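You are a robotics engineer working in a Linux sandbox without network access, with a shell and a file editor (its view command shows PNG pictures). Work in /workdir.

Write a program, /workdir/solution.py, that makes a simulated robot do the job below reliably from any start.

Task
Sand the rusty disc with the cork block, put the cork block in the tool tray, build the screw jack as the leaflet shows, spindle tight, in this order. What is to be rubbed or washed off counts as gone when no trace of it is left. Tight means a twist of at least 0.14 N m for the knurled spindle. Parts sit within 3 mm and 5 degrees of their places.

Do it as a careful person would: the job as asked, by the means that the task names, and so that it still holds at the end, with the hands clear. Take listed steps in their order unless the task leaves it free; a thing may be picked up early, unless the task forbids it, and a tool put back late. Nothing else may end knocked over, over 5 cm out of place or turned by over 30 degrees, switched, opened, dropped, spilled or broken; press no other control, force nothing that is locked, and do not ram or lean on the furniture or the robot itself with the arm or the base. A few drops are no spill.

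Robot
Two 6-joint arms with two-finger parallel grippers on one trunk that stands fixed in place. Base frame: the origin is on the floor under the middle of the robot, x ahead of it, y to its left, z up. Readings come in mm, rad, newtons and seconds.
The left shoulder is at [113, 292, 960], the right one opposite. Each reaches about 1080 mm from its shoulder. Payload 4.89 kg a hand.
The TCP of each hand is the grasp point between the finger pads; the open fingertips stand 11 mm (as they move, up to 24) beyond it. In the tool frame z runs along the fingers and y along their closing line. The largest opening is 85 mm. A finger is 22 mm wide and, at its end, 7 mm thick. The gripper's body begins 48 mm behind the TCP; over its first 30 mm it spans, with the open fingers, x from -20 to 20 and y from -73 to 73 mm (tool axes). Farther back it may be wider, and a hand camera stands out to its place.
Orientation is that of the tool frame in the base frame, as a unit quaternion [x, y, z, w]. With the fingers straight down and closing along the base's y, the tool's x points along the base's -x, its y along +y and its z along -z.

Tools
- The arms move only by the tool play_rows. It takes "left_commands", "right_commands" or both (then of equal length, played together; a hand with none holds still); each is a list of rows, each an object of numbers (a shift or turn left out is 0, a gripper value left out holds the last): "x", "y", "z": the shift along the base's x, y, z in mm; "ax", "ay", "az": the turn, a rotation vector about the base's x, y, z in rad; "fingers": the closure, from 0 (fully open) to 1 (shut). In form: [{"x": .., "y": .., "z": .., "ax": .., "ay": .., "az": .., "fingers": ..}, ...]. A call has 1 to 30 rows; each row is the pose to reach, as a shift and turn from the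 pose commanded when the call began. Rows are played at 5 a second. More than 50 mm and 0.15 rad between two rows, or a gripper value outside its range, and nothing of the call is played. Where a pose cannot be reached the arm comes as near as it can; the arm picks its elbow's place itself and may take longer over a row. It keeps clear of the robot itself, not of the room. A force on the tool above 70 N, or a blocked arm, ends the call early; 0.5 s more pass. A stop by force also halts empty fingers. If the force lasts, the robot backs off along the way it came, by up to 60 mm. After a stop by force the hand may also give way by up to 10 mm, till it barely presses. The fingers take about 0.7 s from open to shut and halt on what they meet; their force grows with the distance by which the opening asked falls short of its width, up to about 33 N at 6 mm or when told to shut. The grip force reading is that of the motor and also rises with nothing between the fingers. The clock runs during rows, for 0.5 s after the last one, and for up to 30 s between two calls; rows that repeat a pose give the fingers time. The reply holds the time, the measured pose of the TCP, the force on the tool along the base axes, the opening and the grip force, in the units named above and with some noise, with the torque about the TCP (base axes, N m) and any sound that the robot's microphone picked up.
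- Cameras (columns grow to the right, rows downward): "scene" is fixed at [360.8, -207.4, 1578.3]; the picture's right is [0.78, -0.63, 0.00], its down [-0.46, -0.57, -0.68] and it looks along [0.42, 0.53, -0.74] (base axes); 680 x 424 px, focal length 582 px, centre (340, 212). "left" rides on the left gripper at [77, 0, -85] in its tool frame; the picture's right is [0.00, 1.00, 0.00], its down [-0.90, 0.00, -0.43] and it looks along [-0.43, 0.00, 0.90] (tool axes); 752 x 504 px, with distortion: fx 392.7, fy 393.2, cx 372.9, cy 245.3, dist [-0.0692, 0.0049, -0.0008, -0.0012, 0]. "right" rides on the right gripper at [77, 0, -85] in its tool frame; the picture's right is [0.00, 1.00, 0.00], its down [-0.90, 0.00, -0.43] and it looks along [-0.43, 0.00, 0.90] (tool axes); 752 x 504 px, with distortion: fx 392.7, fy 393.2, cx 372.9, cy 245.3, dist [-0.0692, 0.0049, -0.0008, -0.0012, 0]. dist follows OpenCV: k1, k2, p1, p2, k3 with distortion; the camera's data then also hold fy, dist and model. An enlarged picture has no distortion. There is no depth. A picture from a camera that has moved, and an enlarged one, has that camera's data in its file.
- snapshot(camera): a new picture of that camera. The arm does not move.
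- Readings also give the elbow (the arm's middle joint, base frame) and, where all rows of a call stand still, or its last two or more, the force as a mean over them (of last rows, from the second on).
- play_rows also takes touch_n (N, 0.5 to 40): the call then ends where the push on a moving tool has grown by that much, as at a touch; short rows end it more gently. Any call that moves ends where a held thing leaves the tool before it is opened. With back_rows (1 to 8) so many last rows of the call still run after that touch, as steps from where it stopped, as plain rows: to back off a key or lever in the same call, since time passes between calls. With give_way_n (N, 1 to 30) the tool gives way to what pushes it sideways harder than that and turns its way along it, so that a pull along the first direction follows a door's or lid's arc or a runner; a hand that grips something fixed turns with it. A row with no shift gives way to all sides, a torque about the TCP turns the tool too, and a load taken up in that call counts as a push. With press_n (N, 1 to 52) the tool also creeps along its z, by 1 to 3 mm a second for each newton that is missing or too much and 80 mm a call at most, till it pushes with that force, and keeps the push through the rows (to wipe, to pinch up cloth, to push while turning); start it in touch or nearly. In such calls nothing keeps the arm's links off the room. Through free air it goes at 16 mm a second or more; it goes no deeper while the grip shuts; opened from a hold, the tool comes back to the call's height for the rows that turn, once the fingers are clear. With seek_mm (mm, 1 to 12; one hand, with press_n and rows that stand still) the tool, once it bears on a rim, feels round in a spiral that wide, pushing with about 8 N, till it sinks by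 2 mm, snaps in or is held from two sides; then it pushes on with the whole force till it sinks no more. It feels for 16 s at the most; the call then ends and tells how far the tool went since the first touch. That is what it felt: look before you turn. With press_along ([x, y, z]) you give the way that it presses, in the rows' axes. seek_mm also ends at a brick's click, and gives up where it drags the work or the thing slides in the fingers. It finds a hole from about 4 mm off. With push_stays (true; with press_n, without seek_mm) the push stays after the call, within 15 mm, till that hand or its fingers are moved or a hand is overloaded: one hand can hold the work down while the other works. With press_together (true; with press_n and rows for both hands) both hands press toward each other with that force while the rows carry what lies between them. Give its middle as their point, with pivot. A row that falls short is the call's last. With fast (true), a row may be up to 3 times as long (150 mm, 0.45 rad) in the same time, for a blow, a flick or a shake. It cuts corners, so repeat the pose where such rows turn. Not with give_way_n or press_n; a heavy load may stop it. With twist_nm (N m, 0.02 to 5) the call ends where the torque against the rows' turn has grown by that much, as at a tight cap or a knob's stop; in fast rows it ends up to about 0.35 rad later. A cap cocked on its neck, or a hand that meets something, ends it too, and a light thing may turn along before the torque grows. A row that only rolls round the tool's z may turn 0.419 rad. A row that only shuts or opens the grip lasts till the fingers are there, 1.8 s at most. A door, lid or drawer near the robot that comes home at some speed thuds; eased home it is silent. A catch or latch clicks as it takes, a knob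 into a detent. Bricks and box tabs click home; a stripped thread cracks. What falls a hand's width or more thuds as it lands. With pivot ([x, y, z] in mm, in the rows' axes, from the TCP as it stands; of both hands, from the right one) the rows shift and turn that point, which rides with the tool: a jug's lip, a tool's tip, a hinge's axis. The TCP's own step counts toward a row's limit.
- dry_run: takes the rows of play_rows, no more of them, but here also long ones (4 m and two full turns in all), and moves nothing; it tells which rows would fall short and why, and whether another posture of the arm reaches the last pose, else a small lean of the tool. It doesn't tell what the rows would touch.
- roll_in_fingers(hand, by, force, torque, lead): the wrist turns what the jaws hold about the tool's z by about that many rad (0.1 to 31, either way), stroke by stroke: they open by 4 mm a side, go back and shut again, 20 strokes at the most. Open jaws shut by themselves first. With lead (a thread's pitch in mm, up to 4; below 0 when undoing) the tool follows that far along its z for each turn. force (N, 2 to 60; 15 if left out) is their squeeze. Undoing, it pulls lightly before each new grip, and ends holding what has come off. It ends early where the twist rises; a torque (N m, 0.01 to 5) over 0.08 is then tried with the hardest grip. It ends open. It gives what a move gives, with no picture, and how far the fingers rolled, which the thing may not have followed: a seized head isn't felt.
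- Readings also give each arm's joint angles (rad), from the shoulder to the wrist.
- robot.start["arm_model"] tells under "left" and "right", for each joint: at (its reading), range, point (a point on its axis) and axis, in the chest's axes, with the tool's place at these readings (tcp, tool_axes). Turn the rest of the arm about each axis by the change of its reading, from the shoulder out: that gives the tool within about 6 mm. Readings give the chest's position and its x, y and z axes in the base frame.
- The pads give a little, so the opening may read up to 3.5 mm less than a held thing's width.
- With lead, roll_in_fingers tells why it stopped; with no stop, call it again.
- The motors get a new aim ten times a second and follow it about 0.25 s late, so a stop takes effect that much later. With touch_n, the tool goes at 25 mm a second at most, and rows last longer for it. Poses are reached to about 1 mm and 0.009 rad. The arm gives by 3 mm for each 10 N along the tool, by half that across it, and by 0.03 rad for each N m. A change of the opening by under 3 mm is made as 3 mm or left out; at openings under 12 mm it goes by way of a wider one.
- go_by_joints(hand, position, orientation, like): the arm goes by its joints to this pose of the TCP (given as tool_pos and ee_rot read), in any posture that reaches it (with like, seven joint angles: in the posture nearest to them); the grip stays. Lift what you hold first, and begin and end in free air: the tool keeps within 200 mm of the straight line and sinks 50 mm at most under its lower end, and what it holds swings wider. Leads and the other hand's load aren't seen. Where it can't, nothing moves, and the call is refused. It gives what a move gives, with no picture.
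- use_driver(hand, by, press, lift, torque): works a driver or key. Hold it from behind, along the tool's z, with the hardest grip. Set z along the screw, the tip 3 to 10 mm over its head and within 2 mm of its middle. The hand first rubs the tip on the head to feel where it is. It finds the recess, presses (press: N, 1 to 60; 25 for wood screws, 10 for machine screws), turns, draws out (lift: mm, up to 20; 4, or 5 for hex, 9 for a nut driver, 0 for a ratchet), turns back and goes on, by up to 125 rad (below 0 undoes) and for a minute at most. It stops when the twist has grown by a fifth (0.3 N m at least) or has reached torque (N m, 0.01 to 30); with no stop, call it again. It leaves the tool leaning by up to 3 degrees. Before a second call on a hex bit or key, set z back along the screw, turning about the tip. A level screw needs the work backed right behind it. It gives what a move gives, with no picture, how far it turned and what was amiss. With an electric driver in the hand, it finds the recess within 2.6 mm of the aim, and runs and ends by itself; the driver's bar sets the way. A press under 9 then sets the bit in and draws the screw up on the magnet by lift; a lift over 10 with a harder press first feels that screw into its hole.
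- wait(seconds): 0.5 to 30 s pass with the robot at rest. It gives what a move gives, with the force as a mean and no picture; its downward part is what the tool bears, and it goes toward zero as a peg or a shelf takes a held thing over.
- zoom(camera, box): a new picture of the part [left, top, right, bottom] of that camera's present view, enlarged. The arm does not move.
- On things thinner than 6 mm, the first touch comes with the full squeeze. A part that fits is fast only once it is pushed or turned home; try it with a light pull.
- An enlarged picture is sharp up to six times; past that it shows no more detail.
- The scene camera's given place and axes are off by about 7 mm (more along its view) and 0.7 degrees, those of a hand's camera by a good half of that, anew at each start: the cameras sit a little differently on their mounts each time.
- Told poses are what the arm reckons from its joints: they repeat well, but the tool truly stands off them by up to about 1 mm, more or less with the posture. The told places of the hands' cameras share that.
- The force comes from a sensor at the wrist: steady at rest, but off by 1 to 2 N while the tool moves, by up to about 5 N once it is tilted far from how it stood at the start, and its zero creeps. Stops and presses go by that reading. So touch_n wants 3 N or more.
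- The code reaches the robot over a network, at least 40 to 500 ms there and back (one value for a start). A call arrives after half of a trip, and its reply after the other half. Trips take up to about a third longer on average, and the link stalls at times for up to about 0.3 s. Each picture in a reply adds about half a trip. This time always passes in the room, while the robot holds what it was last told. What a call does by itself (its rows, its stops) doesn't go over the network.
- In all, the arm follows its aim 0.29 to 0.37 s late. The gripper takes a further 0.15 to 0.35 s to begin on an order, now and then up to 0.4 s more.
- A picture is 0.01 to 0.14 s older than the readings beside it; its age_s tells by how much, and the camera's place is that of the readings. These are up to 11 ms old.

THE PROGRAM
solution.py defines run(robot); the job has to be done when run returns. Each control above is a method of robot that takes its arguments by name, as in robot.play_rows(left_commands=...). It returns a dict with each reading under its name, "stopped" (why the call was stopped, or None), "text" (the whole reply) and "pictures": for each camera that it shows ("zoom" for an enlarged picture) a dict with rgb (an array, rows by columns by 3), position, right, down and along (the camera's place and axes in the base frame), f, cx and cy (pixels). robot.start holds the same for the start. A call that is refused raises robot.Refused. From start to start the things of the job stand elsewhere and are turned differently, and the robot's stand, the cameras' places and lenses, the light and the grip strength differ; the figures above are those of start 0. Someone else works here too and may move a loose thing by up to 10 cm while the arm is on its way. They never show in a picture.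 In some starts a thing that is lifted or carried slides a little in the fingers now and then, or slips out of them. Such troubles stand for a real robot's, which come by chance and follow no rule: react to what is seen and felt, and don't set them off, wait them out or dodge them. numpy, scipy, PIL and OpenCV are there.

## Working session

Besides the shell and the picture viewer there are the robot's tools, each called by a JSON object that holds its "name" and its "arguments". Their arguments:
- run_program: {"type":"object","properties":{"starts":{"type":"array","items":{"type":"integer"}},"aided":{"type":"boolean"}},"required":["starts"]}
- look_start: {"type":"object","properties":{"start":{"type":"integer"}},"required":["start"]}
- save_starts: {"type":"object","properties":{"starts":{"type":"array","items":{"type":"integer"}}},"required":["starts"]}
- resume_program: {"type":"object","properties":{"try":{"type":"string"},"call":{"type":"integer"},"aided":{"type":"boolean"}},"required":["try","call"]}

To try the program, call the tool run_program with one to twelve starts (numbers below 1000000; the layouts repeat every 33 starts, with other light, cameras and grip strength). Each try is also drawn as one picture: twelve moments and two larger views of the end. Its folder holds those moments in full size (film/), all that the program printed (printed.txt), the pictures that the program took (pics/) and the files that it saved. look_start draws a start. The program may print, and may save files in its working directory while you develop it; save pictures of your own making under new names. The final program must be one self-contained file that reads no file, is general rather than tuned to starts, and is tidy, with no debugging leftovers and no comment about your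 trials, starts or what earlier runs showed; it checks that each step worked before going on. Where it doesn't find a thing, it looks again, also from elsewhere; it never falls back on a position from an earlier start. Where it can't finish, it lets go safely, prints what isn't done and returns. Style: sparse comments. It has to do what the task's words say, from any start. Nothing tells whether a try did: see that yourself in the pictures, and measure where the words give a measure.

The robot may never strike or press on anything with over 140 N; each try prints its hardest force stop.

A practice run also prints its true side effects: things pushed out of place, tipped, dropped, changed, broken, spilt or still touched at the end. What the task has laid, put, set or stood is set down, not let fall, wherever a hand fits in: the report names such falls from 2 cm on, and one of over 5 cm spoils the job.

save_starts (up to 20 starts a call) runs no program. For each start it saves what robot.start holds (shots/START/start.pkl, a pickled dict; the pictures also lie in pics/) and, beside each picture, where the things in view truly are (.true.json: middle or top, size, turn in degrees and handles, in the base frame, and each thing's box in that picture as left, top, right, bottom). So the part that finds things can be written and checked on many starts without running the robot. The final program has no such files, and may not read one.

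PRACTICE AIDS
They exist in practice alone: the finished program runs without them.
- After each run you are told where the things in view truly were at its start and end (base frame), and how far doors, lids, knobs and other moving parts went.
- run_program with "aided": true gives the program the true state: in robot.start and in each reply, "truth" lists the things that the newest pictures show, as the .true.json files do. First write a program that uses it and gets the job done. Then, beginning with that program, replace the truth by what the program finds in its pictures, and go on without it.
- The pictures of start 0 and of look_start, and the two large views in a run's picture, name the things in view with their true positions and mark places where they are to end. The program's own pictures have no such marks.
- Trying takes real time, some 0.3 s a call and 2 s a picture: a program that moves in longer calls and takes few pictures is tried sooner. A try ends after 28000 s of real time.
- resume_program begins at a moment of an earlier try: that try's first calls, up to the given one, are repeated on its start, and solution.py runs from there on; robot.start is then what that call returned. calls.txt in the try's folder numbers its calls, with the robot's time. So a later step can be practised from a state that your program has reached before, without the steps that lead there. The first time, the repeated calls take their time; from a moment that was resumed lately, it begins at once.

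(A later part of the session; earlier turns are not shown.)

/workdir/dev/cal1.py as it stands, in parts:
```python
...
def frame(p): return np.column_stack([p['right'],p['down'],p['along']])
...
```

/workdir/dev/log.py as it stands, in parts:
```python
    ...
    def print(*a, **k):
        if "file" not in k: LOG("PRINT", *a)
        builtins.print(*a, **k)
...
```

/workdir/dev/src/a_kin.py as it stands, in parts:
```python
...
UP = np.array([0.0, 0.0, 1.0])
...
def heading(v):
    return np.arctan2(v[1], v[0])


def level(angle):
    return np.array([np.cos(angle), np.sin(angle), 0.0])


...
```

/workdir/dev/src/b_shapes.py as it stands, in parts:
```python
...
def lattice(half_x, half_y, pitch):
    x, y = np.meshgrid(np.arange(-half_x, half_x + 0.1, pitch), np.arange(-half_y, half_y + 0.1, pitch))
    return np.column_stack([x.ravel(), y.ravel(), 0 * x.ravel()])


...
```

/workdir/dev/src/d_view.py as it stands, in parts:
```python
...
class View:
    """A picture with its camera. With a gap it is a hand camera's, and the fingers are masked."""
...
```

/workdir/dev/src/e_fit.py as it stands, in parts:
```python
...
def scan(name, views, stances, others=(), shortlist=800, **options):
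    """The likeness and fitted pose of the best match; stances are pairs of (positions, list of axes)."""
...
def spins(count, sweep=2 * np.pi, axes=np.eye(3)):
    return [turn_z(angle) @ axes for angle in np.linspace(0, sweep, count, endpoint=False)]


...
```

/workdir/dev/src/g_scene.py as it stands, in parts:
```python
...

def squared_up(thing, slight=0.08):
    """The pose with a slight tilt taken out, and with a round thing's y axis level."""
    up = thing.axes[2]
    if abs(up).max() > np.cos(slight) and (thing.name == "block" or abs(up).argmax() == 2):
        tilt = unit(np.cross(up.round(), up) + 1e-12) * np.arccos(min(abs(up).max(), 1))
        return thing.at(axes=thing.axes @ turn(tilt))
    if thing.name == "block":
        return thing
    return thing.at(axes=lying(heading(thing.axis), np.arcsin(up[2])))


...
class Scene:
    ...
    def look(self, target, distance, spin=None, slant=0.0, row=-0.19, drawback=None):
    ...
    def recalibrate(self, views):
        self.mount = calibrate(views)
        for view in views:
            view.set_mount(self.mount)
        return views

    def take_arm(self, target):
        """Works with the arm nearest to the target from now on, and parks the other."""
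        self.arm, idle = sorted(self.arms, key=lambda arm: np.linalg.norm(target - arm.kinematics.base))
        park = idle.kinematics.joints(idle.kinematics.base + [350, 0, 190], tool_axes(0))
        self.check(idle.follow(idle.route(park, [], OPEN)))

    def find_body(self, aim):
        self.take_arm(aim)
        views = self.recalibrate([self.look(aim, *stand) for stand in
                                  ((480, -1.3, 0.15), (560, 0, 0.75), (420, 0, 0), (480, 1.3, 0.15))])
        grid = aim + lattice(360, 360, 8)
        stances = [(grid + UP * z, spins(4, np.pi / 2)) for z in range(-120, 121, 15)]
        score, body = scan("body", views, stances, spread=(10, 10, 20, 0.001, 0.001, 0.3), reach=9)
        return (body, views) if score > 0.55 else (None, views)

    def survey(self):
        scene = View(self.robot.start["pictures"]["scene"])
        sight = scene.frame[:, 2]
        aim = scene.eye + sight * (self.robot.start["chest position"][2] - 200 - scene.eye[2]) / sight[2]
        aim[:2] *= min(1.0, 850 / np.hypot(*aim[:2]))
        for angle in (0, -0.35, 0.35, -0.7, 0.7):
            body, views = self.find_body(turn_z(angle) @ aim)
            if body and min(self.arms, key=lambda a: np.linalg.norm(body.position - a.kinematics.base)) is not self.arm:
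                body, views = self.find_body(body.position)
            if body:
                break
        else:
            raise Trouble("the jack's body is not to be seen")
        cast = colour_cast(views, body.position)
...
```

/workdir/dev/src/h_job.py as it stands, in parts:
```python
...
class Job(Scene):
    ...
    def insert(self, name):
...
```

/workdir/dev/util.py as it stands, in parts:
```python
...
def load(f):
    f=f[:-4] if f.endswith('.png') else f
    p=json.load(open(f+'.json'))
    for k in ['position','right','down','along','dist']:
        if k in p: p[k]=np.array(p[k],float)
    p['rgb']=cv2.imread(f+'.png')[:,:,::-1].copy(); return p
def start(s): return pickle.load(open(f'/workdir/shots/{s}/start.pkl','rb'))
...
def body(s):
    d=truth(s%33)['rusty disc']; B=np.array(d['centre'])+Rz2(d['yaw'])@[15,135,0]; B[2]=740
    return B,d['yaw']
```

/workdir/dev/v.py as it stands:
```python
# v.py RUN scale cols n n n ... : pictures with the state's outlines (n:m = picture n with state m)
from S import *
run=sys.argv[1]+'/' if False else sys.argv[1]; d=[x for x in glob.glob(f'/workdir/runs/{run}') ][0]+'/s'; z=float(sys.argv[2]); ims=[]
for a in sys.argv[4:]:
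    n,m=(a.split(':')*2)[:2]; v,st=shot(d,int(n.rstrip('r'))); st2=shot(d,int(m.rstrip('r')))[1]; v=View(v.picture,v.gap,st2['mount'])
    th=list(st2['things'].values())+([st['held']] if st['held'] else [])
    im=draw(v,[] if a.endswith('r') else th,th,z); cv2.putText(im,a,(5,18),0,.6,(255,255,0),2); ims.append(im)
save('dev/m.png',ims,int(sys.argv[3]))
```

View /workdir/runs/037_start305/film.png

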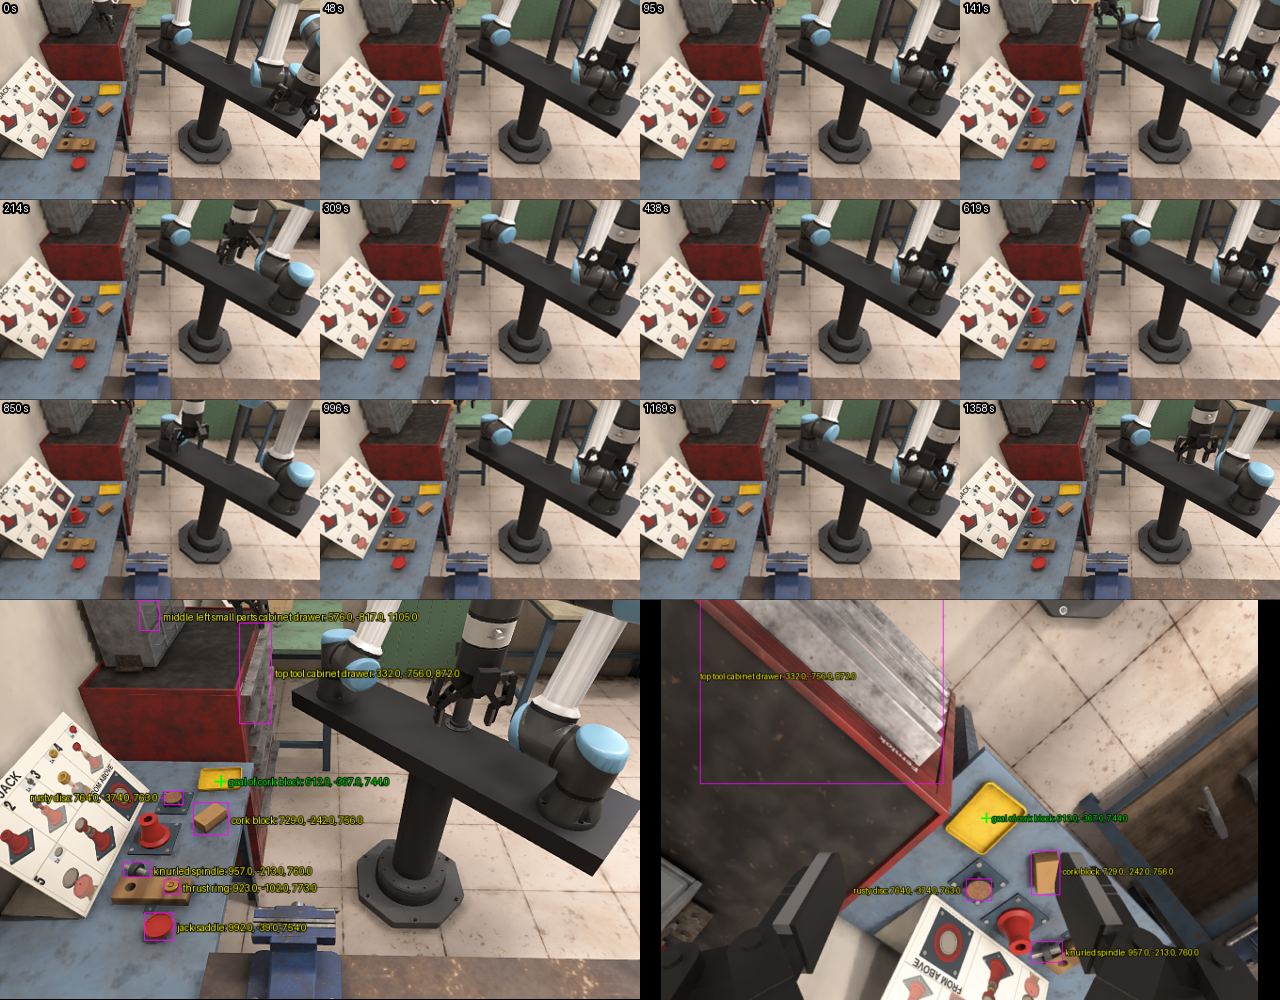

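```bash
cd /workdir; python3 dev/v.py 037_start305 0.7 2 3 6 9 11; cat dev/src/e_fit.py; cat dev/t26.py
```

```text
def visible_outline(view, thing, others):
    lines = thing.shape.outline(thing.local(view.eye))
    points, tangents = thing.place(lines[:, :3]), lines[:, 3:] @ thing.axes.T
    seen = view.sees(points, [thing, *others])
    return points[seen], tangents[seen]


def fit(thing, views, others=(), spread=(5, 5, 2, 0.1, 0.1, 0.3), frame=np.eye(3), reach=4.0):
    """Moves a thing's outline onto the edges in the views.

    Spread tells how far off it may be, as shifts and turns along the axes of frame.
    """
    guess, change, stiffness = thing, np.zeros(6), np.diag(np.array(spread, float) ** -2)
    for share in (1, 1, 1, 0.7, 0.5, 0.35, 0.25, 0.2, 0.15):
        normal_matrix, pull = stiffness.copy(), -stiffness @ change
        for view in views:
            points, tangents = visible_outline(view, thing, others)
            if len(points) < 6:
                continue
            pixels = view.project(points)
            normals = unit(view.project(points + 0.1 * tangents) - pixels + 1e-9) @ [[0, 1], [-1, 0]]
            window = max(2.0, share * reach * view.focal[0] / np.linalg.norm(thing.position - view.eye))
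            offsets, weights = view.edge_offsets(pixels, normals, window)
            weights *= 0.4 / (1 + (offsets / (0.35 * window)) ** 2)
            shifts = ((view.project(points[:, None] + 0.1 * frame.T) - pixels[:, None]) * normals[:, None]).sum(2) * 10
            slopes = np.hstack([shifts, np.cross((points - thing.position) @ frame, shifts)])
            normal_matrix += slopes.T @ (slopes * weights[:, None])
            pull += slopes.T @ (weights * offsets)
        change += np.linalg.solve(normal_matrix, pull)
        thing = guess.at(guess.position + frame @ change[:3], turn(frame @ change[3:]) @ guess.axes)
    return thing


def likeness(thing, views, others=(), share=0.25):
    """How well the views bear a thing out, from about 0 to 1; that share of its edges has to show."""
    edges, colours = [], []
    for view in views:
        edges += list(view.support(*visible_outline(view, thing, others)))
        for colour, points in [(thing.shape.colour, thing.shape.skin), *thing.shape.faces]:
            cover = others if points is thing.shape.skin else [thing, *others]
            points = thing.place(points)
            colours += list(coloured(sample(view.tone, view.project(points[view.sees(points, cover)])), colour))
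    return np.sum(edges) / max(len(edges), share * len(thing.shape.edges)) * (np.mean(colours) if colours else 1.0)


def seen_mean(views, images, points, least):
    """For each row of points, the mean of the views' images where these show them."""
    total = weight = 0
    for view, image in zip(views, images):
        pixels = view.project(points)
        free = sample(view.free, pixels)
        total, weight = total + (sample(image, pixels) * free).mean(axis=1), weight + free.mean(axis=1)
    return total / np.maximum(weight, least)


def scan(name, views, stances, others=(), shortlist=800, **options):
    """The likeness and fitted pose of the best match; stances are pairs of (positions, list of axes)."""
    shape, groups = SHAPES[name], []
    stances = [(positions, turns) for positions, turns in stances if len(positions)]
    height = stances[0][0][:, 2].mean() if stances else 0.0
    maps = [view.salience(shape.colour, int(52 * view.focal[0] / max(view.eye[2] - height, 100))) for view in views]

    def contrast(positions, inside, outside):
        return (seen_mean(views, maps, positions[:, None] + inside, (len(views) + 1) / 2)
                - 0.8 * seen_mean(views, maps, positions[:, None] + outside, 0.05))

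    core, rim = spots([10, max(shape.extent / 4, 12)], 0)[::5], spots([shape.extent + 4], 0)[::4]
    for positions, turns in stances:
        positions = positions[np.argsort(-contrast(positions, core, rim))[:shortlist]]
        for axes in turns:
            scores = contrast(positions, shape.skin[::len(shape.skin) // 30 + 1] @ axes.T, shape.halo(axes))
            for _ in range(3):
                near = np.linalg.norm(positions - positions[scores.argmax()], axis=1) < 0.6 * shape.extent
                best = np.argsort(-np.where(near, scores, -9))[:30]
                groups.append((scores[best], positions[best], axes))
                scores[near] = -9
    poses = []
    for scores, positions, axes in sorted(groups, key=lambda group: -group[0][0])[:70]:
        total = count = 0
        for view in views:
            lines = shape.outline((view.eye - positions[0]) @ axes)
            points = positions[:, None] + lines[:, :3] @ axes.T
            total += view.support(points, lines[:, 3:] @ axes.T, rough=True).sum(axis=1)
            count += sample(view.free, view.project(points)).sum(axis=1)
        poses += zip(scores + 1.5 * total / np.maximum(count, 20), positions, [axes] * len(scores))
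    results, tried = [(0.0, None)], []
    for _, position, axes in sorted(poses, key=lambda pose: -pose[0]):
        if all(np.linalg.norm(position - p) > 8 or np.linalg.norm(turn_between(axes, a)) > 0.3 for p, a in tried):
            tried.append((position, axes))
            thing = fit(Thing(name, position, axes), views, others, **options)
            results.append((likeness(thing, views, others), thing))
            if len(tried) == 5:
                break
    score, thing = max(results, key=first)
    if thing and shape.twin is not None:
        twin = fit(thing.at(axes=thing.axes @ shape.twin), views, others, **options)
        score, thing = max((score, thing), (likeness(twin, views, others), twin), key=first)
    return score, thing


def fit_in_hand(expected, view, axes):
    """The likeness and pose of a held thing, which can only slide and swivel between the pads."""
    shifts, results = lattice(10, 10, 1.25) @ axes[:, [0, 2, 1]].T, []
    for angle in np.arange(-0.32, 0.33, 0.08):
        thing = expected.at(axes=turn(axes[:, 1] * angle) @ expected.axes)
        points, tangents = visible_outline(view, thing, [])
        merit = view.support(points + shifts[:, None], tangents, rough=True).sum(axis=1) / max(len(points), 1)
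        for shift in {0, *np.argsort(-merit)[:9:3]}:
            found = thing.at(thing.position + shifts[shift] * (shift > 0))
            for reach in (2.5, 1.5):
                found = fit(found, [view], (), (4, 0.3, 4, 0.01, 0.15, 0.01), axes, reach)
            change = np.linalg.norm(found.position - expected.position) / 70
            change += np.linalg.norm(turn_between(expected.axes, found.axes)) / 3
            results.append((likeness(found, [view], share=0.15) - change, found))
    return max(results, key=first)


def shows_groove(disc, view):
    """Whether the disc's face at its z has the fine round groove, which only its top has."""
    rim, middles = unit(circle(24, 0)[:, :3]), lattice(1.5, 1.5, 0.3)[:, None] + 3.5 * UP
    inner, groove, outer = (sample(view.tone[..., 1], view.project(disc.place(middles + radius * rim)))
                            for radius in (18.5, 19.5, 20.5))
    sectors = ((inner + outer) / 2 - groove).reshape(len(middles), 8, -1).mean(axis=2)
    return np.median(sectors, axis=1).max() > 0.006


def find_leaflet(views, body):
    """The leaflet's pose behind the jack, where the lower part of its outline parts light from dark."""
    inside, outside = (np.array([(inset, y, 0) for y in range(-200, 201, 16)]
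                                + [(x, s * (214 - inset), 0) for s in (-1, 1) for x in range(10, 120, 12)])
                       for inset in (4, -4))
    places, light, options = body.place(lattice(48, 120, 4) + [75, 0, 0]), [view.tone[..., 0] for view in views], []
    for angle in np.arange(-0.16, 0.17, 0.02):
        axes = body.axes @ turn_z(angle) @ LEAFLET_AXES
        scores = (seen_mean(views, light, places[:, None] + inside @ axes.T, 0.05)
                  - seen_mean(views, light, places[:, None] + outside @ axes.T, 0.05))
        options.append((scores.max(), Thing("leaflet", places[scores.argmax()], axes, LEAFLET)))
    return max(options, key=first)


def lying(angle, rise=0.0):
    """Axes whose z points along a heading, raised above the level by an angle."""
    return turn_z(angle) @ turn([0, np.pi / 2 - rise, 0])


def spins(count, sweep=2 * np.pi, axes=np.eye(3)):
    return [turn_z(angle) @ axes for angle in np.linspace(0, sweep, count, endpoint=False)]


# The ways a thing can rest, the usual one first: the height of its origin and its possible axes.
RESTS = {
    "holder": [(0, spins(12, np.pi / 2))],
    "rack": [(0, spins(72))],
    "tray": [(0, spins(30, np.pi))],
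    "block": [(16, spins(24, np.pi)), (24, spins(18, np.pi, turn([np.pi / 2, 0, 0]))),
              (40, spins(12, np.pi, lying(0)))],
    "disc": [(3.5, spins(1)), (25, spins(18, np.pi, lying(0)))],
    "ring": [(5.5, spins(1)), (16, spins(12, np.pi, lying(0)))],
    "saddle": [(14, spins(1)), (14, [DOWN]), (19.7, spins(18, axes=lying(0, 0.71))), (29, spins(18, axes=lying(0)))],
    "spindle": [(20, [axes for rise in (0, 0.43, -0.45) for axes in spins(30, axes=lying(0, rise))]), (31, spins(1))],
}

# The ways in which a round, flat thing can lean on a neighbour.
PROPPED = {name: [(radius * np.sin(tilt) + half * np.cos(tilt) + 1, spins(12, axes=turn([0, tilt, 0])))
                  for tilt in (0.3, 0.6, 0.95)] for name, radius, half in (("disc", 25, 3.5), ("ring", 16, 5.5))}
import sys; sys.path.insert(0,'dev')
from S import *
def mkjob(run,n,start):
    class R: pass
    r=R(); r.start=pickle.load(open(f'shots/{start}/start.pkl','rb'))
    v,st=shot(run,n)
    j=Job(r); j.arm=j.arms[st['hand']=='right']; j.things=st['things']; j.room=st['room']; j.mount=st['mount']
    a=j.arm; a.position,a.axes,a.q,a.gap=st['pos'],st['axes'],st['q'],st['gap']
    return j
if __name__=='__main__':
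    j=mkjob('020_start12',61,12)
    j.things['disc']=Thing('disc',[683.2,231.5,764.8],lying(heading([-.5,-.87])))
    seat=j.seat('disc'); goals=[Goal(p,3) for p in alike(seat.at(seat.position+3.2*UP))]
    hold,pose,gap=j.planner('disc').choose(j.things['disc'],HOLDS['disc'],[goals])
    pos,axes=hand_for(hold.load,pose)
    q=j.arm.kinematics.joints(pos-STANDOFF*axes[:,2],axes)
    print(hold.cost,gap,pos,axes,q,j.arm.q)
    for t in j.obstacles(): print(t.name,clearance(j.arm.spheres(q,gap),[t]),clearance(j.arm.spheres(j.arm.q,gap),[t]))
    goal=q; self=j.arm
    for rise in (0.0, 0.04, 0.08, 0.13, 0.2, 0.3):
            lift = np.array([0, -rise, 0, -rise, 0, 0])
            marks = np.array([self.q, self.q + lift, goal + lift, goal])
            lengths = abs(np.diff(marks, axis=0)) @ [900, 900, 600, 340, 240, 100] + 1e-6
            along = np.r_[0, np.cumsum(lengths)]
            stations = np.linspace(0, along[-1], int(along[-1] / 3) + 2)
            path = np.column_stack([np.interp(stations, along, joint) for joint in marks.T])
            print(rise,[min((round(clearance(self.spheres(q,gap),[t])),t.name[:4]) for t in j.obstacles()) for q in path[::len(path)//14]])Traceback (most recent call last):
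  File "/workdir/dev/v.py", line 5, in <module>
    n,m=(a.split(':')*2)[:2]; v,st=shot(d,int(n.rstrip('r'))); st2=shot(d,int(m.rstrip('r')))[1]; v=View(v.picture,v.gap,st2['mount'])
                                   ~~~~^^^^^^^^^^^^^^^^^^^^^^
  File "/workdir/dev/S.py", line 43, in shot
    p,st=pickle.load(open(f'{d}/{n:03d}.pkl','rb')); p['rgb']=cv2.imread(f'{d}/{n:03d}.png')[...,::-1].copy()
                     ~~~~^^^^^^^^^^^^^^^^^^^^^^^^^
FileNotFoundError: [Errno 2] No such file or directory: '/workdir/runs/037_start305/s/003.pkl'
```

View /workdir/dev/m.png

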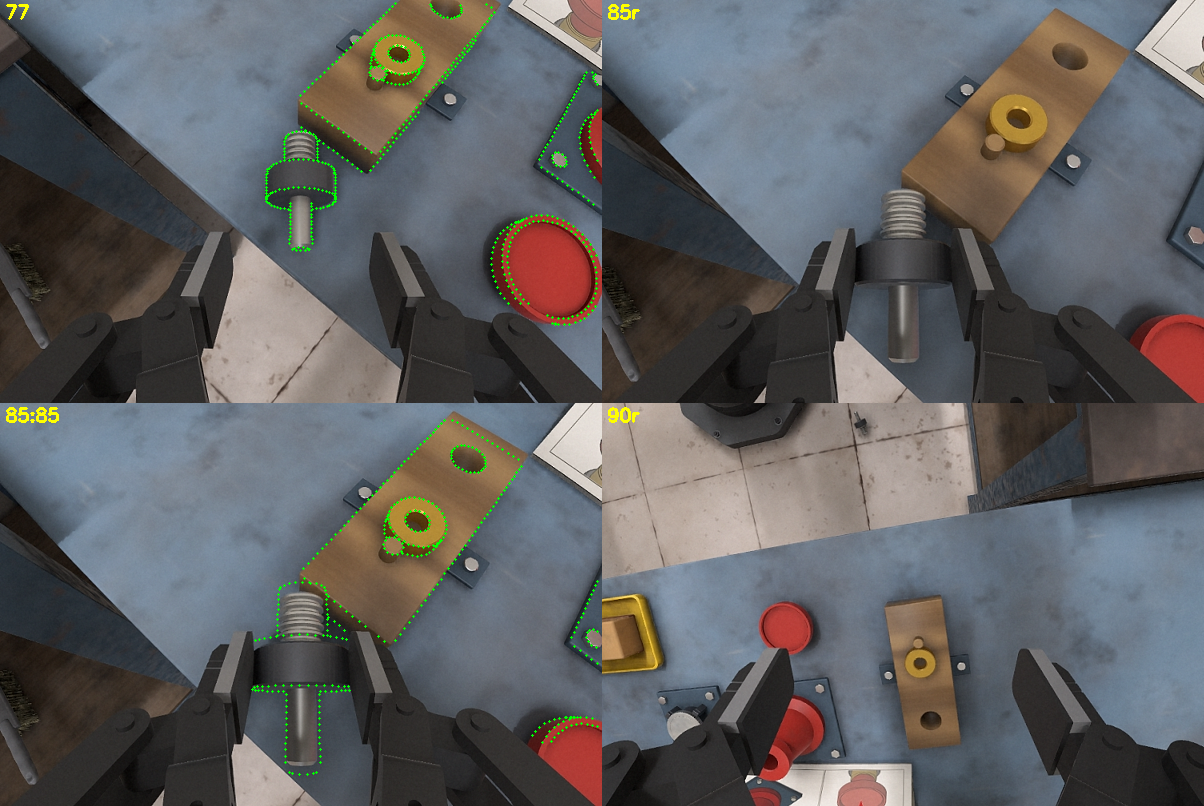

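```bash
cd /workdir; cat dev/S.py; cat runs/037_start305/pics/003_right.json; echo; cat > dev/raw.py <<'E'
import sys,cv2,glob,numpy as np
run,scale,cols=sys.argv[1],float(sys.argv[2]),int(sys.argv[3])
ims=[]
for n in sys.argv[4:]:
    f=sorted(glob.glob(f'/workdir/runs/{run}/pics/{int(n):03d}_*.png'))[-1]
    im=cv2.resize(cv2.imread(f),(int(752*scale),int(504*scale)),interpolation=cv2.INTER_AREA)
    cv2.putText(im,n,(5,18),0,0.6,(0,255,255),2); ims.append(im)
while len(ims)%cols: ims.append(0*ims[0])
cv2.imwrite('/workdir/dev/m.png',np.vstack([np.hstack(ims[i:i+cols]) for i in range(0,len(ims),cols)]))
E
python3 dev/raw.py 037_start305 0.75 2 3 6 9 11
```

```text
import glob,sys,os,json,time,pickle
sys.path.insert(0,'/workdir/dev')
for _f in sorted(glob.glob('/workdir/dev/src/*.py')): exec(compile(open(_f).read(),_f,'exec'))
import util
_vi=View.__init__
def _vi2(self,p,*a,**k):
    _vi(self,p,*a,**k); self.picture=p
View.__init__=_vi2
LAST=[]
LOG=lambda *a: LAST.__setitem__(slice(None),a)
from util import load,truth,save,start
np.set_printoptions(precision=2,suppress=True,linewidth=170)
DS={int(d.split('start')[1]):d for d in glob.glob('/workdir/runs/01[123]_start*')}
DS=dict(sorted(DS.items()))
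NAMES={'block':'cork block','disc':'rusty disc','ring':'thrust ring','saddle':'jack saddle','spindle':'knurled spindle','tray':'tool tray'}
def pics(s): return [load(f) for f in sorted(glob.glob(DS[s]+'/pics/*.png')) if '/000_' not in f]
def mounts():
    f='/workdir/dev/mounts.pkl'
    return pickle.load(open(f,'rb')) if os.path.exists(f) else {}
def views(s):
    m=mounts().get(s,np.zeros(6)); return [View(p,85,m) for p in pics(s)]
def draw(view,things,others=(),z=1,box=None,mask=False):
    im=cv2.resize(view.rgb,None,fx=z,fy=z,interpolation=cv2.INTER_CUBIC)
    if mask: im=(im*(0.5+0.5*cv2.resize(view.free,None,fx=z,fy=z))[...,None]+60*(1-cv2.resize(view.free,None,fx=z,fy=z))[...,None]*[0,1,0]).astype(np.uint8)
    for t in things:
        P=t.place(t.shape.outline(t.local(view.eye))[:,:3]); P=P[view.sees(P,[t,*others])]
        if len(P):
          for u in (view.project(P)+0.5)*z-0.5: cv2.circle(im,(int(round(u[0])),int(round(u[1]))),1,(0,255,0),-1)
    return im
def crop(view,thing,things=None,others=(),size=400,half=None):
    half=half or thing.shape.extent*0.95
    r=half*view.focal[0]/((thing.position-view.eye)@view.frame[:,2]); c=view.project(thing.position+(UP*25 if thing.name=='body' else 0)); z=size/2/r
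    M=np.array([[z,0,size/2-c[0]*z],[0,z,size/2-c[1]*z]])
    im=cv2.warpAffine(view.rgb,M,(size,size),flags=cv2.INTER_CUBIC)
    im=np.clip(im*(150/max(np.percentile(im,90),60)),0,255).astype(np.uint8) if np.percentile(im,90)<150 else im
    for t in (things if things is not None else [thing]):
        P=t.place(t.shape.outline(t.local(view.eye))[:,:3]); P=P[view.sees(P,[t,*others])]
        if len(P):
          for u in view.project(P)*z+M[:,2]: cv2.circle(im,(int(round(u[0])),int(round(u[1]))),1,(0,255,0),-1)
    return im
def shot(run,n):
    d=glob.glob(f'/workdir/runs/{run}*/s')[0] if '/' not in run else run
    p,st=pickle.load(open(f'{d}/{n:03d}.pkl','rb')); p['rgb']=cv2.imread(f'{d}/{n:03d}.png')[...,::-1].copy()
    st['things']={k:Thing(*v) for k,v in st['things'].items()}
    st['room']=[Thing(*v,sh) for v,sh in zip(st['room'],(ROOM,LEAFLET))]
    st['held']=st['load'] and Thing(st['load'][0],st['pos']+st['axes']@st['load'][1],st['axes']@st['load'][2])
    return View(p,st['gap'],st['mount'],st.get('cast',0.0)),st
def shots(run): return sorted(int(os.path.basename(f)[:3]) for f in glob.glob(glob.glob(f'/workdir/runs/{run}*/s')[0]+'/*.pkl'))
{"position": [409.2, -41.9, 1234.8], "right": [0.5848, 0.8112, 0.0018], "down": [0.7308, -0.5278, 0.4329], "along": [0.3521, -0.2518, -0.9014], "f": 392.7, "cx": 372.9, "cy": 245.3, "fy": 393.2, "dist": [-0.0692, 0.0049, -0.0008, -0.0012, 0], "model": "radial", "age_s": 0.035}
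```

View /workdir/dev/m.png

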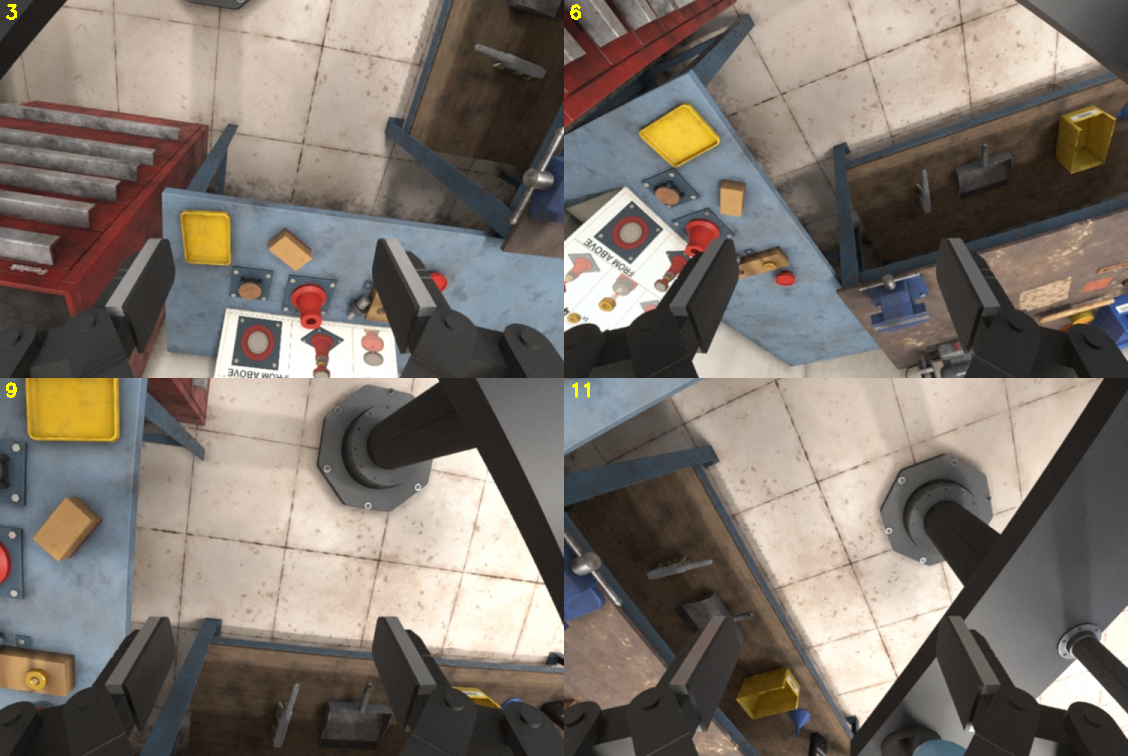

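```bash
cd /workdir; cat dev/util.py; cat > dev/t45.py <<'E'
import sys; sys.path.insert(0,'dev')
from S import *
seen={}
for d in sorted(glob.glob('runs/*_start*'))+sorted(glob.glob('shots/*')):
    s=int(d.split('start')[-1].split('/')[-1]); f=d+'/pics/000_scene.json'
    if s in seen or not os.path.exists(f): continue
    seen[s]=d
bodies={}
for s in range(33):
    t=json.load(open(f'shots/{s}/pics/000_scene.true.json')) if os.path.exists(f'shots/{s}/pics/000_scene.true.json') else None
    if s==8: print(t)
print(len(seen))
for s,d in sorted(seen.items(),key=lambda a:(a[0]%33,a[0])):
    j=json.load(open(d+'/pics/000_scene.json')); e=np.array(j['position']); a=np.array(j['along'])
    aim=e+a*(760-e[2])/a[2]
    print(s%33,s,e.round(),a,aim[:2].round(),round(np.hypot(*aim[:2])),j['f'])
E
python3 dev/t45.py > dev/a.txt; head -3 dev/a.txt | cut -c1-600; awk '{print $(NF-1)}' dev/a.txt | sort -n | tr '\n' ' '; grep -E '^(8|17) ' dev/a.txt
```

```text
import json,pickle,numpy as np,cv2,sys
sys.path.insert(0,'/workdir/dev')
from lib0 import proj
def load(f):
    f=f[:-4] if f.endswith('.png') else f
    p=json.load(open(f+'.json'))
    for k in ['position','right','down','along','dist']:
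        if k in p: p[k]=np.array(p[k],float)
    p['rgb']=cv2.imread(f+'.png')[:,:,::-1].copy(); return p
def start(s): return pickle.load(open(f'/workdir/shots/{s}/start.pkl','rb'))
def truth(s):
    T={}
    for c in ['scene','left','right']:
        for t in json.load(open(f'/workdir/shots/{s}/pics/000_{c}.true.json'))['things']:
            if 'centre' in t: T[t['name']]=t
    return T
def ortho(pic,c,z,hx,hy,res,yaw=0):
    a=np.arange(hx,-hx,-res); b=np.arange(hy,-hy,-res)
    B,A=np.meshgrid(b,a); cs,sn=np.cos(np.radians(yaw)),np.sin(np.radians(yaw))
    P=np.stack([c[0]+A*cs-B*sn,c[1]+A*sn+B*cs,np.full_like(A,z)],-1)
    uv=proj(pic,P.reshape(-1,3)).reshape(*A.shape,2).astype(np.float32)
    return cv2.remap(pic['rgb'],uv[...,0],uv[...,1],cv2.INTER_CUBIC)
def ray(pic,u,v):
    if 'dist' in pic:
        K=np.array([[pic['f'],0,pic['cx']],[0,pic['fy'],pic['cy']],[0,0,1]])
        x,y=cv2.undistortPoints(np.array([[[u,v]]],float),K,pic['dist'])[0,0]
    else: x,y=(u-pic['cx'])/pic['f'],(v-pic['cy'])/pic['f']
    return pic['along']+x*pic['right']+y*pic['down']
def hit(pic,u,v,z):
    d=ray(pic,u,v); return pic['position']+d*(z-pic['position'][2])/d[2]
def tri(obs):
    A=np.zeros((3,3)); b=np.zeros(3)
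    for pic,u,v in obs:
        d=ray(pic,u,v); d/=np.linalg.norm(d); M=np.eye(3)-np.outer(d,d); A+=M; b+=M@pic['position']
    return np.linalg.solve(A,b)
def save(f,ims,cols):
    ims=list(ims)
    while len(ims)%cols: ims.append(ims[0]*0)
    cv2.imwrite(f,np.vstack([np.hstack(ims[i:i+cols]) for i in range(0,len(ims),cols)])[:,:,::-1])
def Rz2(a):
    c,s=np.cos(np.radians(a)),np.sin(np.radians(a)); return np.array([[c,-s,0],[s,c,0],[0,0,1]])
def body(s):
    d=truth(s%33)['rusty disc']; B=np.array(d['centre'])+Rz2(d['yaw'])@[15,135,0]; B[2]=740
    return B,d['yaw']
{'time_s': 0.0, 'things': [{'name': 'cork block', 'centre': [729.0, -242.0, 756.0], 'size': [80.0, 48.0, 32.0], 'yaw': -171.0, 'tilt': 0, 'foot_top_z': [740.0, 772.0], 'box': [314, 228, 361, 268]}, {'name': 'rusty disc', 'centre': [764.0, -374.0, 763.0], 'size': [50.0, 50.0, 7.0], 'yaw': -45.0, 'tilt': 0, 'foot_top_z': [760.0, 767.0], 'box': [291, 195, 315, 213]}, {'name': 'tool tray', 'top': [612.0, -367.0, 744.0], 'size': [89.0, 119.0], 'yaw': -129.0}, {'name': 'thrust ring', 'centre': [923.0, -102.0, 773.0], 'size': [32.0, 32.0, 11.0], 'yaw': -135.0, 'tilt': 0, 'foot_top_z': [768.0, 779.0],
71
0 0 [ 361. -207. 1578.] [ 0.42  0.53 -0.74] [832. 377.] 914 582.5
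71 478 520, 690 708 730 743 753 754 755 756 762 763 764 772 773 774 774 777 781 786 788 789 794 797 798 799 802 804 807 809 813 814 815 816 819 820 820 825 827 833 834 844 844 846 849 853 854 859 860 861 862 863 871 873 877 882 893 905 909 914 914 922 925 938 944 944 948 951 957 958 986 1177 8 8 [ 920.  422. 1487.] [-0.21 -0.7  -0.68] [ 693. -317.] 762 520.0
8 272 [ 106. -292. 1570.] [ 0.71  0.09 -0.7 ] [ 920. -185.] 938 582.5
8 305 [1087.  540. 1580.] [-0.51 -0.52 -0.68] [470. -85.] 478 453.4
17 17 [ 757.  166. 1626.] [-0.12 -0.58 -0.81] [ 623. -456.] 772 582.5
17 248 [ 874.  237. 1515.] [-0.24 -0.66 -0.71] [ 618. -466.] 774 550.2
17 281 [ 983.  350. 1357.] [-0.41 -0.74 -0.54] [ 531. -469.] 708 562.1
```

View /workdir/runs/037_start305/pics/000_scene.png

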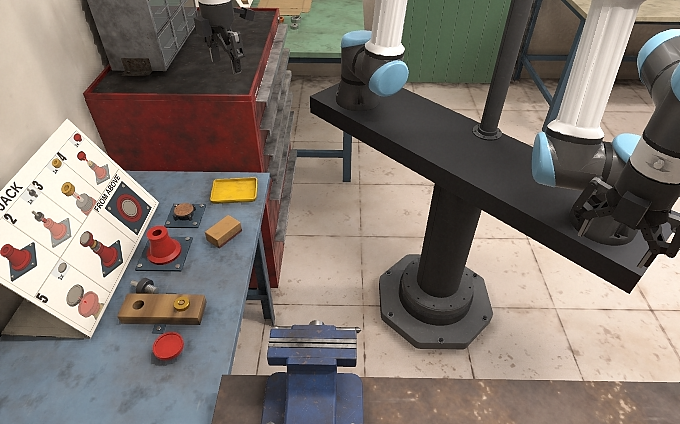

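{"name": "save_starts", "arguments": {"starts": [400,401,402,403,404,405,406,407,408,409,410,411,412,413,414,415,416,417,418,419]}}

```text
shots/400: start.pkl, pics/000_scene.true.json, pics/000_right.true.json, pics/000_left.true.json
shots/401: start.pkl, pics/000_scene.true.json, pics/000_right.true.json, pics/000_left.true.json
shots/402: start.pkl, pics/000_scene.true.json, pics/000_right.true.json, pics/000_left.true.json
shots/403: start.pkl, pics/000_scene.true.json, pics/000_right.true.json, pics/000_left.true.json
shots/404: start.pkl, pics/000_scene.true.json, pics/000_right.true.json, pics/000_left.true.json
shots/405: start.pkl, pics/000_scene.true.json, pics/000_right.true.json, pics/000_left.true.json
shots/406: start.pkl, pics/000_scene.true.json, pics/000_right.true.json, pics/000_left.true.json
shots/407: start.pkl, pics/000_scene.true.json, pics/000_right.true.json, pics/000_left.true.json
shots/408: start.pkl, pics/000_scene.true.json, pics/000_right.true.json, pics/000_left.true.json
shots/409: start.pkl, pics/000_scene.true.json, pics/000_right.true.json, pics/000_left.true.json
shots/410: start.pkl, pics/000_scene.true.json, pics/000_right.true.json, pics/000_left.true.json
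shots/411: start.pkl, pics/000_scene.true.json, pics/000_right.true.json, pics/000_left.true.json
shots/412: start.pkl, pics/000_scene.true.json, pics/000_right.true.json, pics/000_left.true.json
shots/413: start.pkl, pics/000_scene.true.json, pics/000_right.true.json, pics/000_left.true.json
shots/414: start.pkl, pics/000_scene.true.json, pics/000_right.true.json, pics/000_left.true.json
shots/415: start.pkl, pics/000_scene.true.json, pics/000_right.true.json, pics/000_left.true.json
shots/416: start.pkl, pics/000_scene.true.json, pics/000_right.true.json, pics/000_left.true.json
shots/417: start.pkl, pics/000_scene.true.json, pics/000_right.true.json, pics/000_left.true.json
shots/418: start.pkl, pics/000_scene.true.json, pics/000_right.true.json, pics/000_left.true.json
shots/419: start.pkl, pics/000_scene.true.json, pics/000_right.true.json, pics/000_left.true.json
```

{"name": "save_starts", "arguments": {"starts": [420,421,422,423,424,425,426,427,428,429,430,431,432,437,446,470,479,503,512,536]}}

```text
shots/420: start.pkl, pics/000_scene.true.json, pics/000_right.true.json, pics/000_left.true.json
shots/421: start.pkl, pics/000_scene.true.json, pics/000_right.true.json, pics/000_left.true.json
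shots/422: start.pkl, pics/000_scene.true.json, pics/000_right.true.json, pics/000_left.true.json
shots/423: start.pkl, pics/000_scene.true.json, pics/000_right.true.json, pics/000_left.true.json
shots/424: start.pkl, pics/000_scene.true.json, pics/000_right.true.json, pics/000_left.true.json
shots/425: start.pkl, pics/000_scene.true.json, pics/000_right.true.json, pics/000_left.true.json
shots/426: start.pkl, pics/000_scene.true.json, pics/000_right.true.json, pics/000_left.true.json
shots/427: start.pkl, pics/000_scene.true.json, pics/000_right.true.json, pics/000_left.true.json
shots/428: start.pkl, pics/000_scene.true.json, pics/000_right.true.json, pics/000_left.true.json
shots/429: start.pkl, pics/000_scene.true.json, pics/000_right.true.json, pics/000_left.true.json
shots/430: start.pkl, pics/000_scene.true.json, pics/000_right.true.json, pics/000_left.true.json
shots/431: start.pkl, pics/000_scene.true.json, pics/000_right.true.json, pics/000_left.true.json
shots/432: start.pkl, pics/000_scene.true.json, pics/000_right.true.json, pics/000_left.true.json
shots/437: start.pkl, pics/000_scene.true.json, pics/000_right.true.json, pics/000_left.true.json
shots/446: start.pkl, pics/000_scene.true.json, pics/000_right.true.json, pics/000_left.true.json
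shots/470: start.pkl, pics/000_scene.true.json, pics/000_right.true.json, pics/000_left.true.json
shots/479: start.pkl, pics/000_scene.true.json, pics/000_right.true.json, pics/000_left.true.json
shots/503: start.pkl, pics/000_scene.true.json, pics/000_right.true.json, pics/000_left.true.json
shots/512: start.pkl, pics/000_scene.true.json, pics/000_right.true.json, pics/000_left.true.json
shots/536: start.pkl, pics/000_scene.true.json, pics/000_right.true.json, pics/000_left.true.json
```

```bash
cd /workdir; nproc; cat > dev/t45.py <<'E'
import sys; sys.path.insert(0,'dev')
from S import *
from multiprocessing import Pool
seen={}
for d in sorted(glob.glob('runs/*_start*'))+sorted(glob.glob('shots/*')):
    s=int(d.split('start')[-1].split('/')[-1]); f=d+'/pics/000_scene.json'
    if s in seen or not os.path.exists(f): continue
    seen[s]=d
def one(a):
    s,d=a
    scene=View(load(d+'/pics/000_scene.png')); B,_=util.body(s)
    sight=scene.frame[:,2]; aim=scene.eye+sight*(760-scene.eye[2])/sight[2]
    t=time.process_time()
    grid=lattice(350,800,8)+[750,0,760]
    score,b=scan("body",[scene],[(grid,spins(4,np.pi/2))],spread=(10,10,20,.001,.001,.3),reach=9)
    return f"{s%33:2d} {s:5d} aimerr {np.linalg.norm((aim-B)[:2]):4.0f} score {score:.2f} err {np.linalg.norm((b.position-B)[:2]) if b else -1:4.0f} z {b.position[2] if b else 0:.0f} R {np.hypot(*B[:2]):.0f} {time.process_time()-t:.1f}s"
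if __name__=='__main__':
    cv2.setNumThreads(1)
    with Pool(4) as p: R=p.map(one,sorted(seen.items()))
    R.sort(key=lambda l:float(l.split()[5]))
    print(len(R)); print('\n'.join(r for i,r in enumerate(R) if i<25 or float(r.split()[7])>50 or float(r.split()[3])>220))
E
OMP_NUM_THREADS=1 python3 dev/t45.py
```

```text
2
111
12   243 aimerr  200 score 0.07 err  414 z 760 R 877 0.6s
 5   302 aimerr  223 score 0.13 err  124 z 750 R 962 0.6s
24   420 aimerr  112 score 0.18 err  116 z 747 R 908 0.6s
14   245 aimerr   74 score 0.25 err  412 z 764 R 860 0.5s
 1     1 aimerr  154 score 0.41 err   65 z 764 R 877 0.6s
32    32 aimerr  217 score 0.43 err   32 z 756 R 908 0.6s
32  4256 aimerr  423 score 0.51 err   63 z 752 R 908 0.6s
32  7259 aimerr  286 score 0.51 err    8 z 760 R 908 0.6s
23   419 aimerr  129 score 0.53 err   32 z 754 R 896 0.6s
 3   300 aimerr  187 score 0.55 err   46 z 764 R 877 0.6s
25    25 aimerr   91 score 0.56 err   18 z 755 R 908 0.5s
17   281 aimerr  233 score 0.56 err   21 z 746 R 895 0.6s
 9   405 aimerr  146 score 0.56 err   17 z 754 R 924 0.6s
29   425 aimerr  224 score 0.56 err    9 z 759 R 877 0.6s
17   512 aimerr  184 score 0.57 err   34 z 754 R 895 0.6s
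30    30 aimerr  146 score 0.58 err   23 z 759 R 877 0.6s
19   415 aimerr  194 score 0.58 err   22 z 751 R 942 0.6s
29    29 aimerr  235 score 0.62 err   20 z 762 R 877 0.6s
17   446 aimerr  125 score 0.62 err   21 z 735 R 895 0.6s
23    23 aimerr  123 score 0.63 err    4 z 751 R 896 0.6s
19   250 aimerr  213 score 0.63 err    5 z 740 R 942 0.6s
14   311 aimerr  226 score 0.63 err   14 z 750 R 860 0.6s
17   413 aimerr   99 score 0.63 err   22 z 749 R 895 0.6s
32  1253 aimerr  225 score 0.63 err   22 z 749 R 908 0.6s
10    10 aimerr   94 score 0.64 err   26 z 752 R 924 0.6s
 2    35 aimerr  222 score 0.66 err   15 z 735 R 877 0.6s
32   428 aimerr  228 score 0.68 err   15 z 744 R 908 0.6s
 4   301 aimerr  257 score 0.69 err   24 z 750 R 971 0.6s
14   410 aimerr  230 score 0.70 err   19 z 733 R 860 0.6s
 0   429 aimerr  226 score 0.72 err   10 z 759 R 908 0.6s
 8   305 aimerr  449 score 0.73 err   11 z 756 R 917 0.6s
18   414 aimerr  263 score 0.74 err    4 z 744 R 860 0.6s
31    31 aimerr  221 score 0.75 err    4 z 751 R 877 0.6s
20   416 aimerr  225 score 0.79 err   11 z 748 R 988 0.6s
18    18 aimerr  270 score 0.83 err   21 z 751 R 860 0.6s
```

```bash
cd /workdir/dev; cat ed.py; python3 - <<'E'
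from ed import *
import re
f='src/g_scene.py'; s=open(f).read()
old=s[s.index("    def find_body(self, aim):"):s.index("        for angle in (0, -0.35, 0.35, -0.7, 0.7):")]
new='''    def first_aim(self):
        """A point at easy reach toward the jack's body in the scene picture, else toward that picture's middle."""
        scene, height = View(self.robot.start["pictures"]["scene"]), self.robot.start["chest position"][2] - 200
        score, body = scan_body([scene], [lattice(350, 800, 8) + [750, 0, height]])
        sight = scene.frame[:, 2]
        aim = body.position if score > 0.4 else scene.eye + sight * (height - scene.eye[2]) / sight[2]
        return np.clip(np.hypot(*aim[:2]), 750, 850) * level(heading(aim)) + height * UP

    def find_body(self, aim):
        self.take_arm(aim)
        views = self.recalibrate([self.look(aim, *stand) for stand in
                                  ((480, -1.3, 0.15), (560, 0, 0.75), (420, 0, 0), (480, 1.3, 0.15))])
        score, body = scan_body(views, [aim + lattice(360, 360, 8) + UP * z for z in range(-120, 121, 15)])
        return (body, views) if score > 0.55 else (None, views)

    def survey(self):
        aim = self.first_aim()
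'''
s=s.replace(old,new)
s=s.replace('''def squared_up(thing, slight=0.08):''','''def scan_body(views, grids):
    stances = [(grid, spins(4, np.pi / 2)) for grid in grids]
    return scan("body", views, stances, spread=(10, 10, 20, 0.001, 0.001, 0.3), reach=9)


def squared_up(thing, slight=0.08):''')
open(f,'w').write(s)
E
cd ..; ls runs/037_start310/pics/*.png | sed 's/.*\///; s/_.*//' | tr '\n' ' '; grep -v -E 'play_rows$|snapshot$' runs/037_start310/calls.txt | cut -c1-160 | head -40
```

```text
def sub(f,a,b,n=1):
    p='/workdir/dev/src/'+f; s=open(p).read(); assert s.count(a)>=1,(f,a); assert n==0 or s.count(a)==1,('many',f,a); open(p,'w').write(s.replace(a,b))
def between(f,a,b,new):
    p='/workdir/dev/src/'+f; s=open(p).read(); i=s.index(a); j=s.index(b,i) if b else len(s); open(p,'w').write(s[:i]+new+s[j:])
000 000 000 004 006 009 011 014 016 019 023 025 028 030 033 036 039 042 052 055 057 072 074 087 089 100 102 105 114 116 127 129 131 140 144 154 156 169 171 173 182 186 188 190 193 195 198 200 202 210 212 214 217 219 221 223 226 228 231 238 240 248 250 252 255 257 259 261 264 266 268 276 278 280 282 285 287 289 292 294 296 298 300 302 305 307 309 311 314 316 318 326 328 330 332 334 342 344 346 348 350 358 360 362 364 366 368 370 373 375 377 385 387 389 391 393 395 397 401 403 405 407 409 411 413 415 417 419 421 423 426 433 435 437 439 441 449 451 453 455 457 459 461 464 466 468 476 478 480 482 484 486 488 491 493 495 503 505 507 509 511 513 515 518 520 522 525 527 529 531 533 535 537 540 542 544 551 554 556 558 560 562 564 567 569 571 578 580 582 585 587 589 591 593 595 597 599 601 608 610 612 614 617 624 626 628 630 632 634 636 638 640 642 644 646 648 651 653 655 657 659 661 664 666 668 675 677 679 681 683 685 688 690 692 694 696 698 705 707 709 711 713 715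 717 720 723 725 732 734 741 743 745 747 749 751 753 756 759 761 763 765 767 769 771 773 775 777 779 781 788 790 792 794 796 798 801 803 805 807 809 811 818 820 827 829 831 833 835 837 846 848 855 859 861 863 871 873 882 885 887 895 897 906 908 910 912 914 916 918 920 922 133 385.2 s roll_in_fingers
134 426.5 s roll_in_fingers
```

View /workdir/runs/037_start310/film.png

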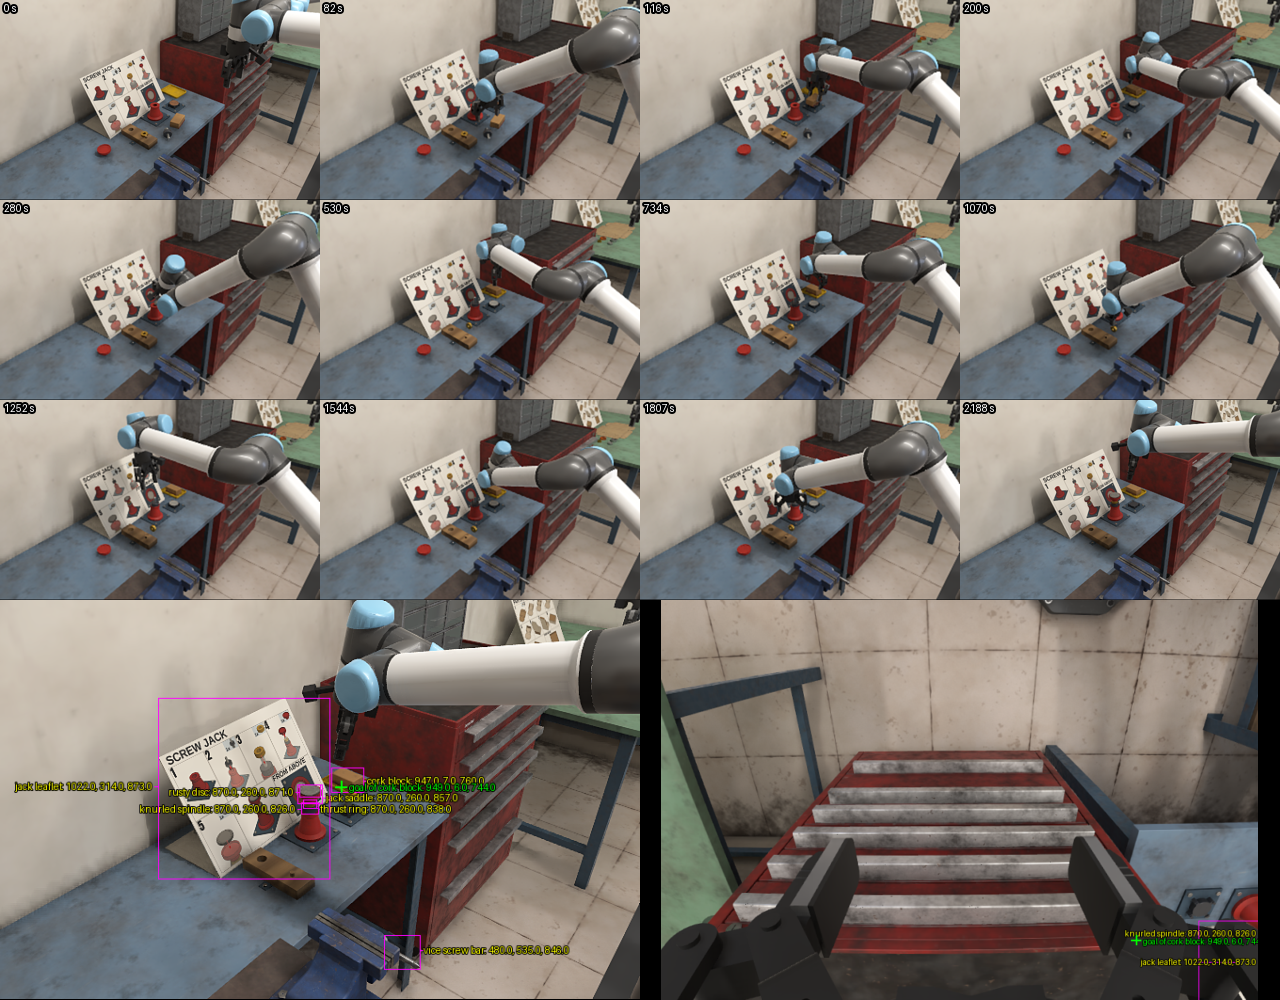

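```bash
cd /workdir; python3 dev/raw.py 037_start310 0.5 3 154 156 169 171 173 182 186 188 190 202 210 212
```

```text
(no output)
```

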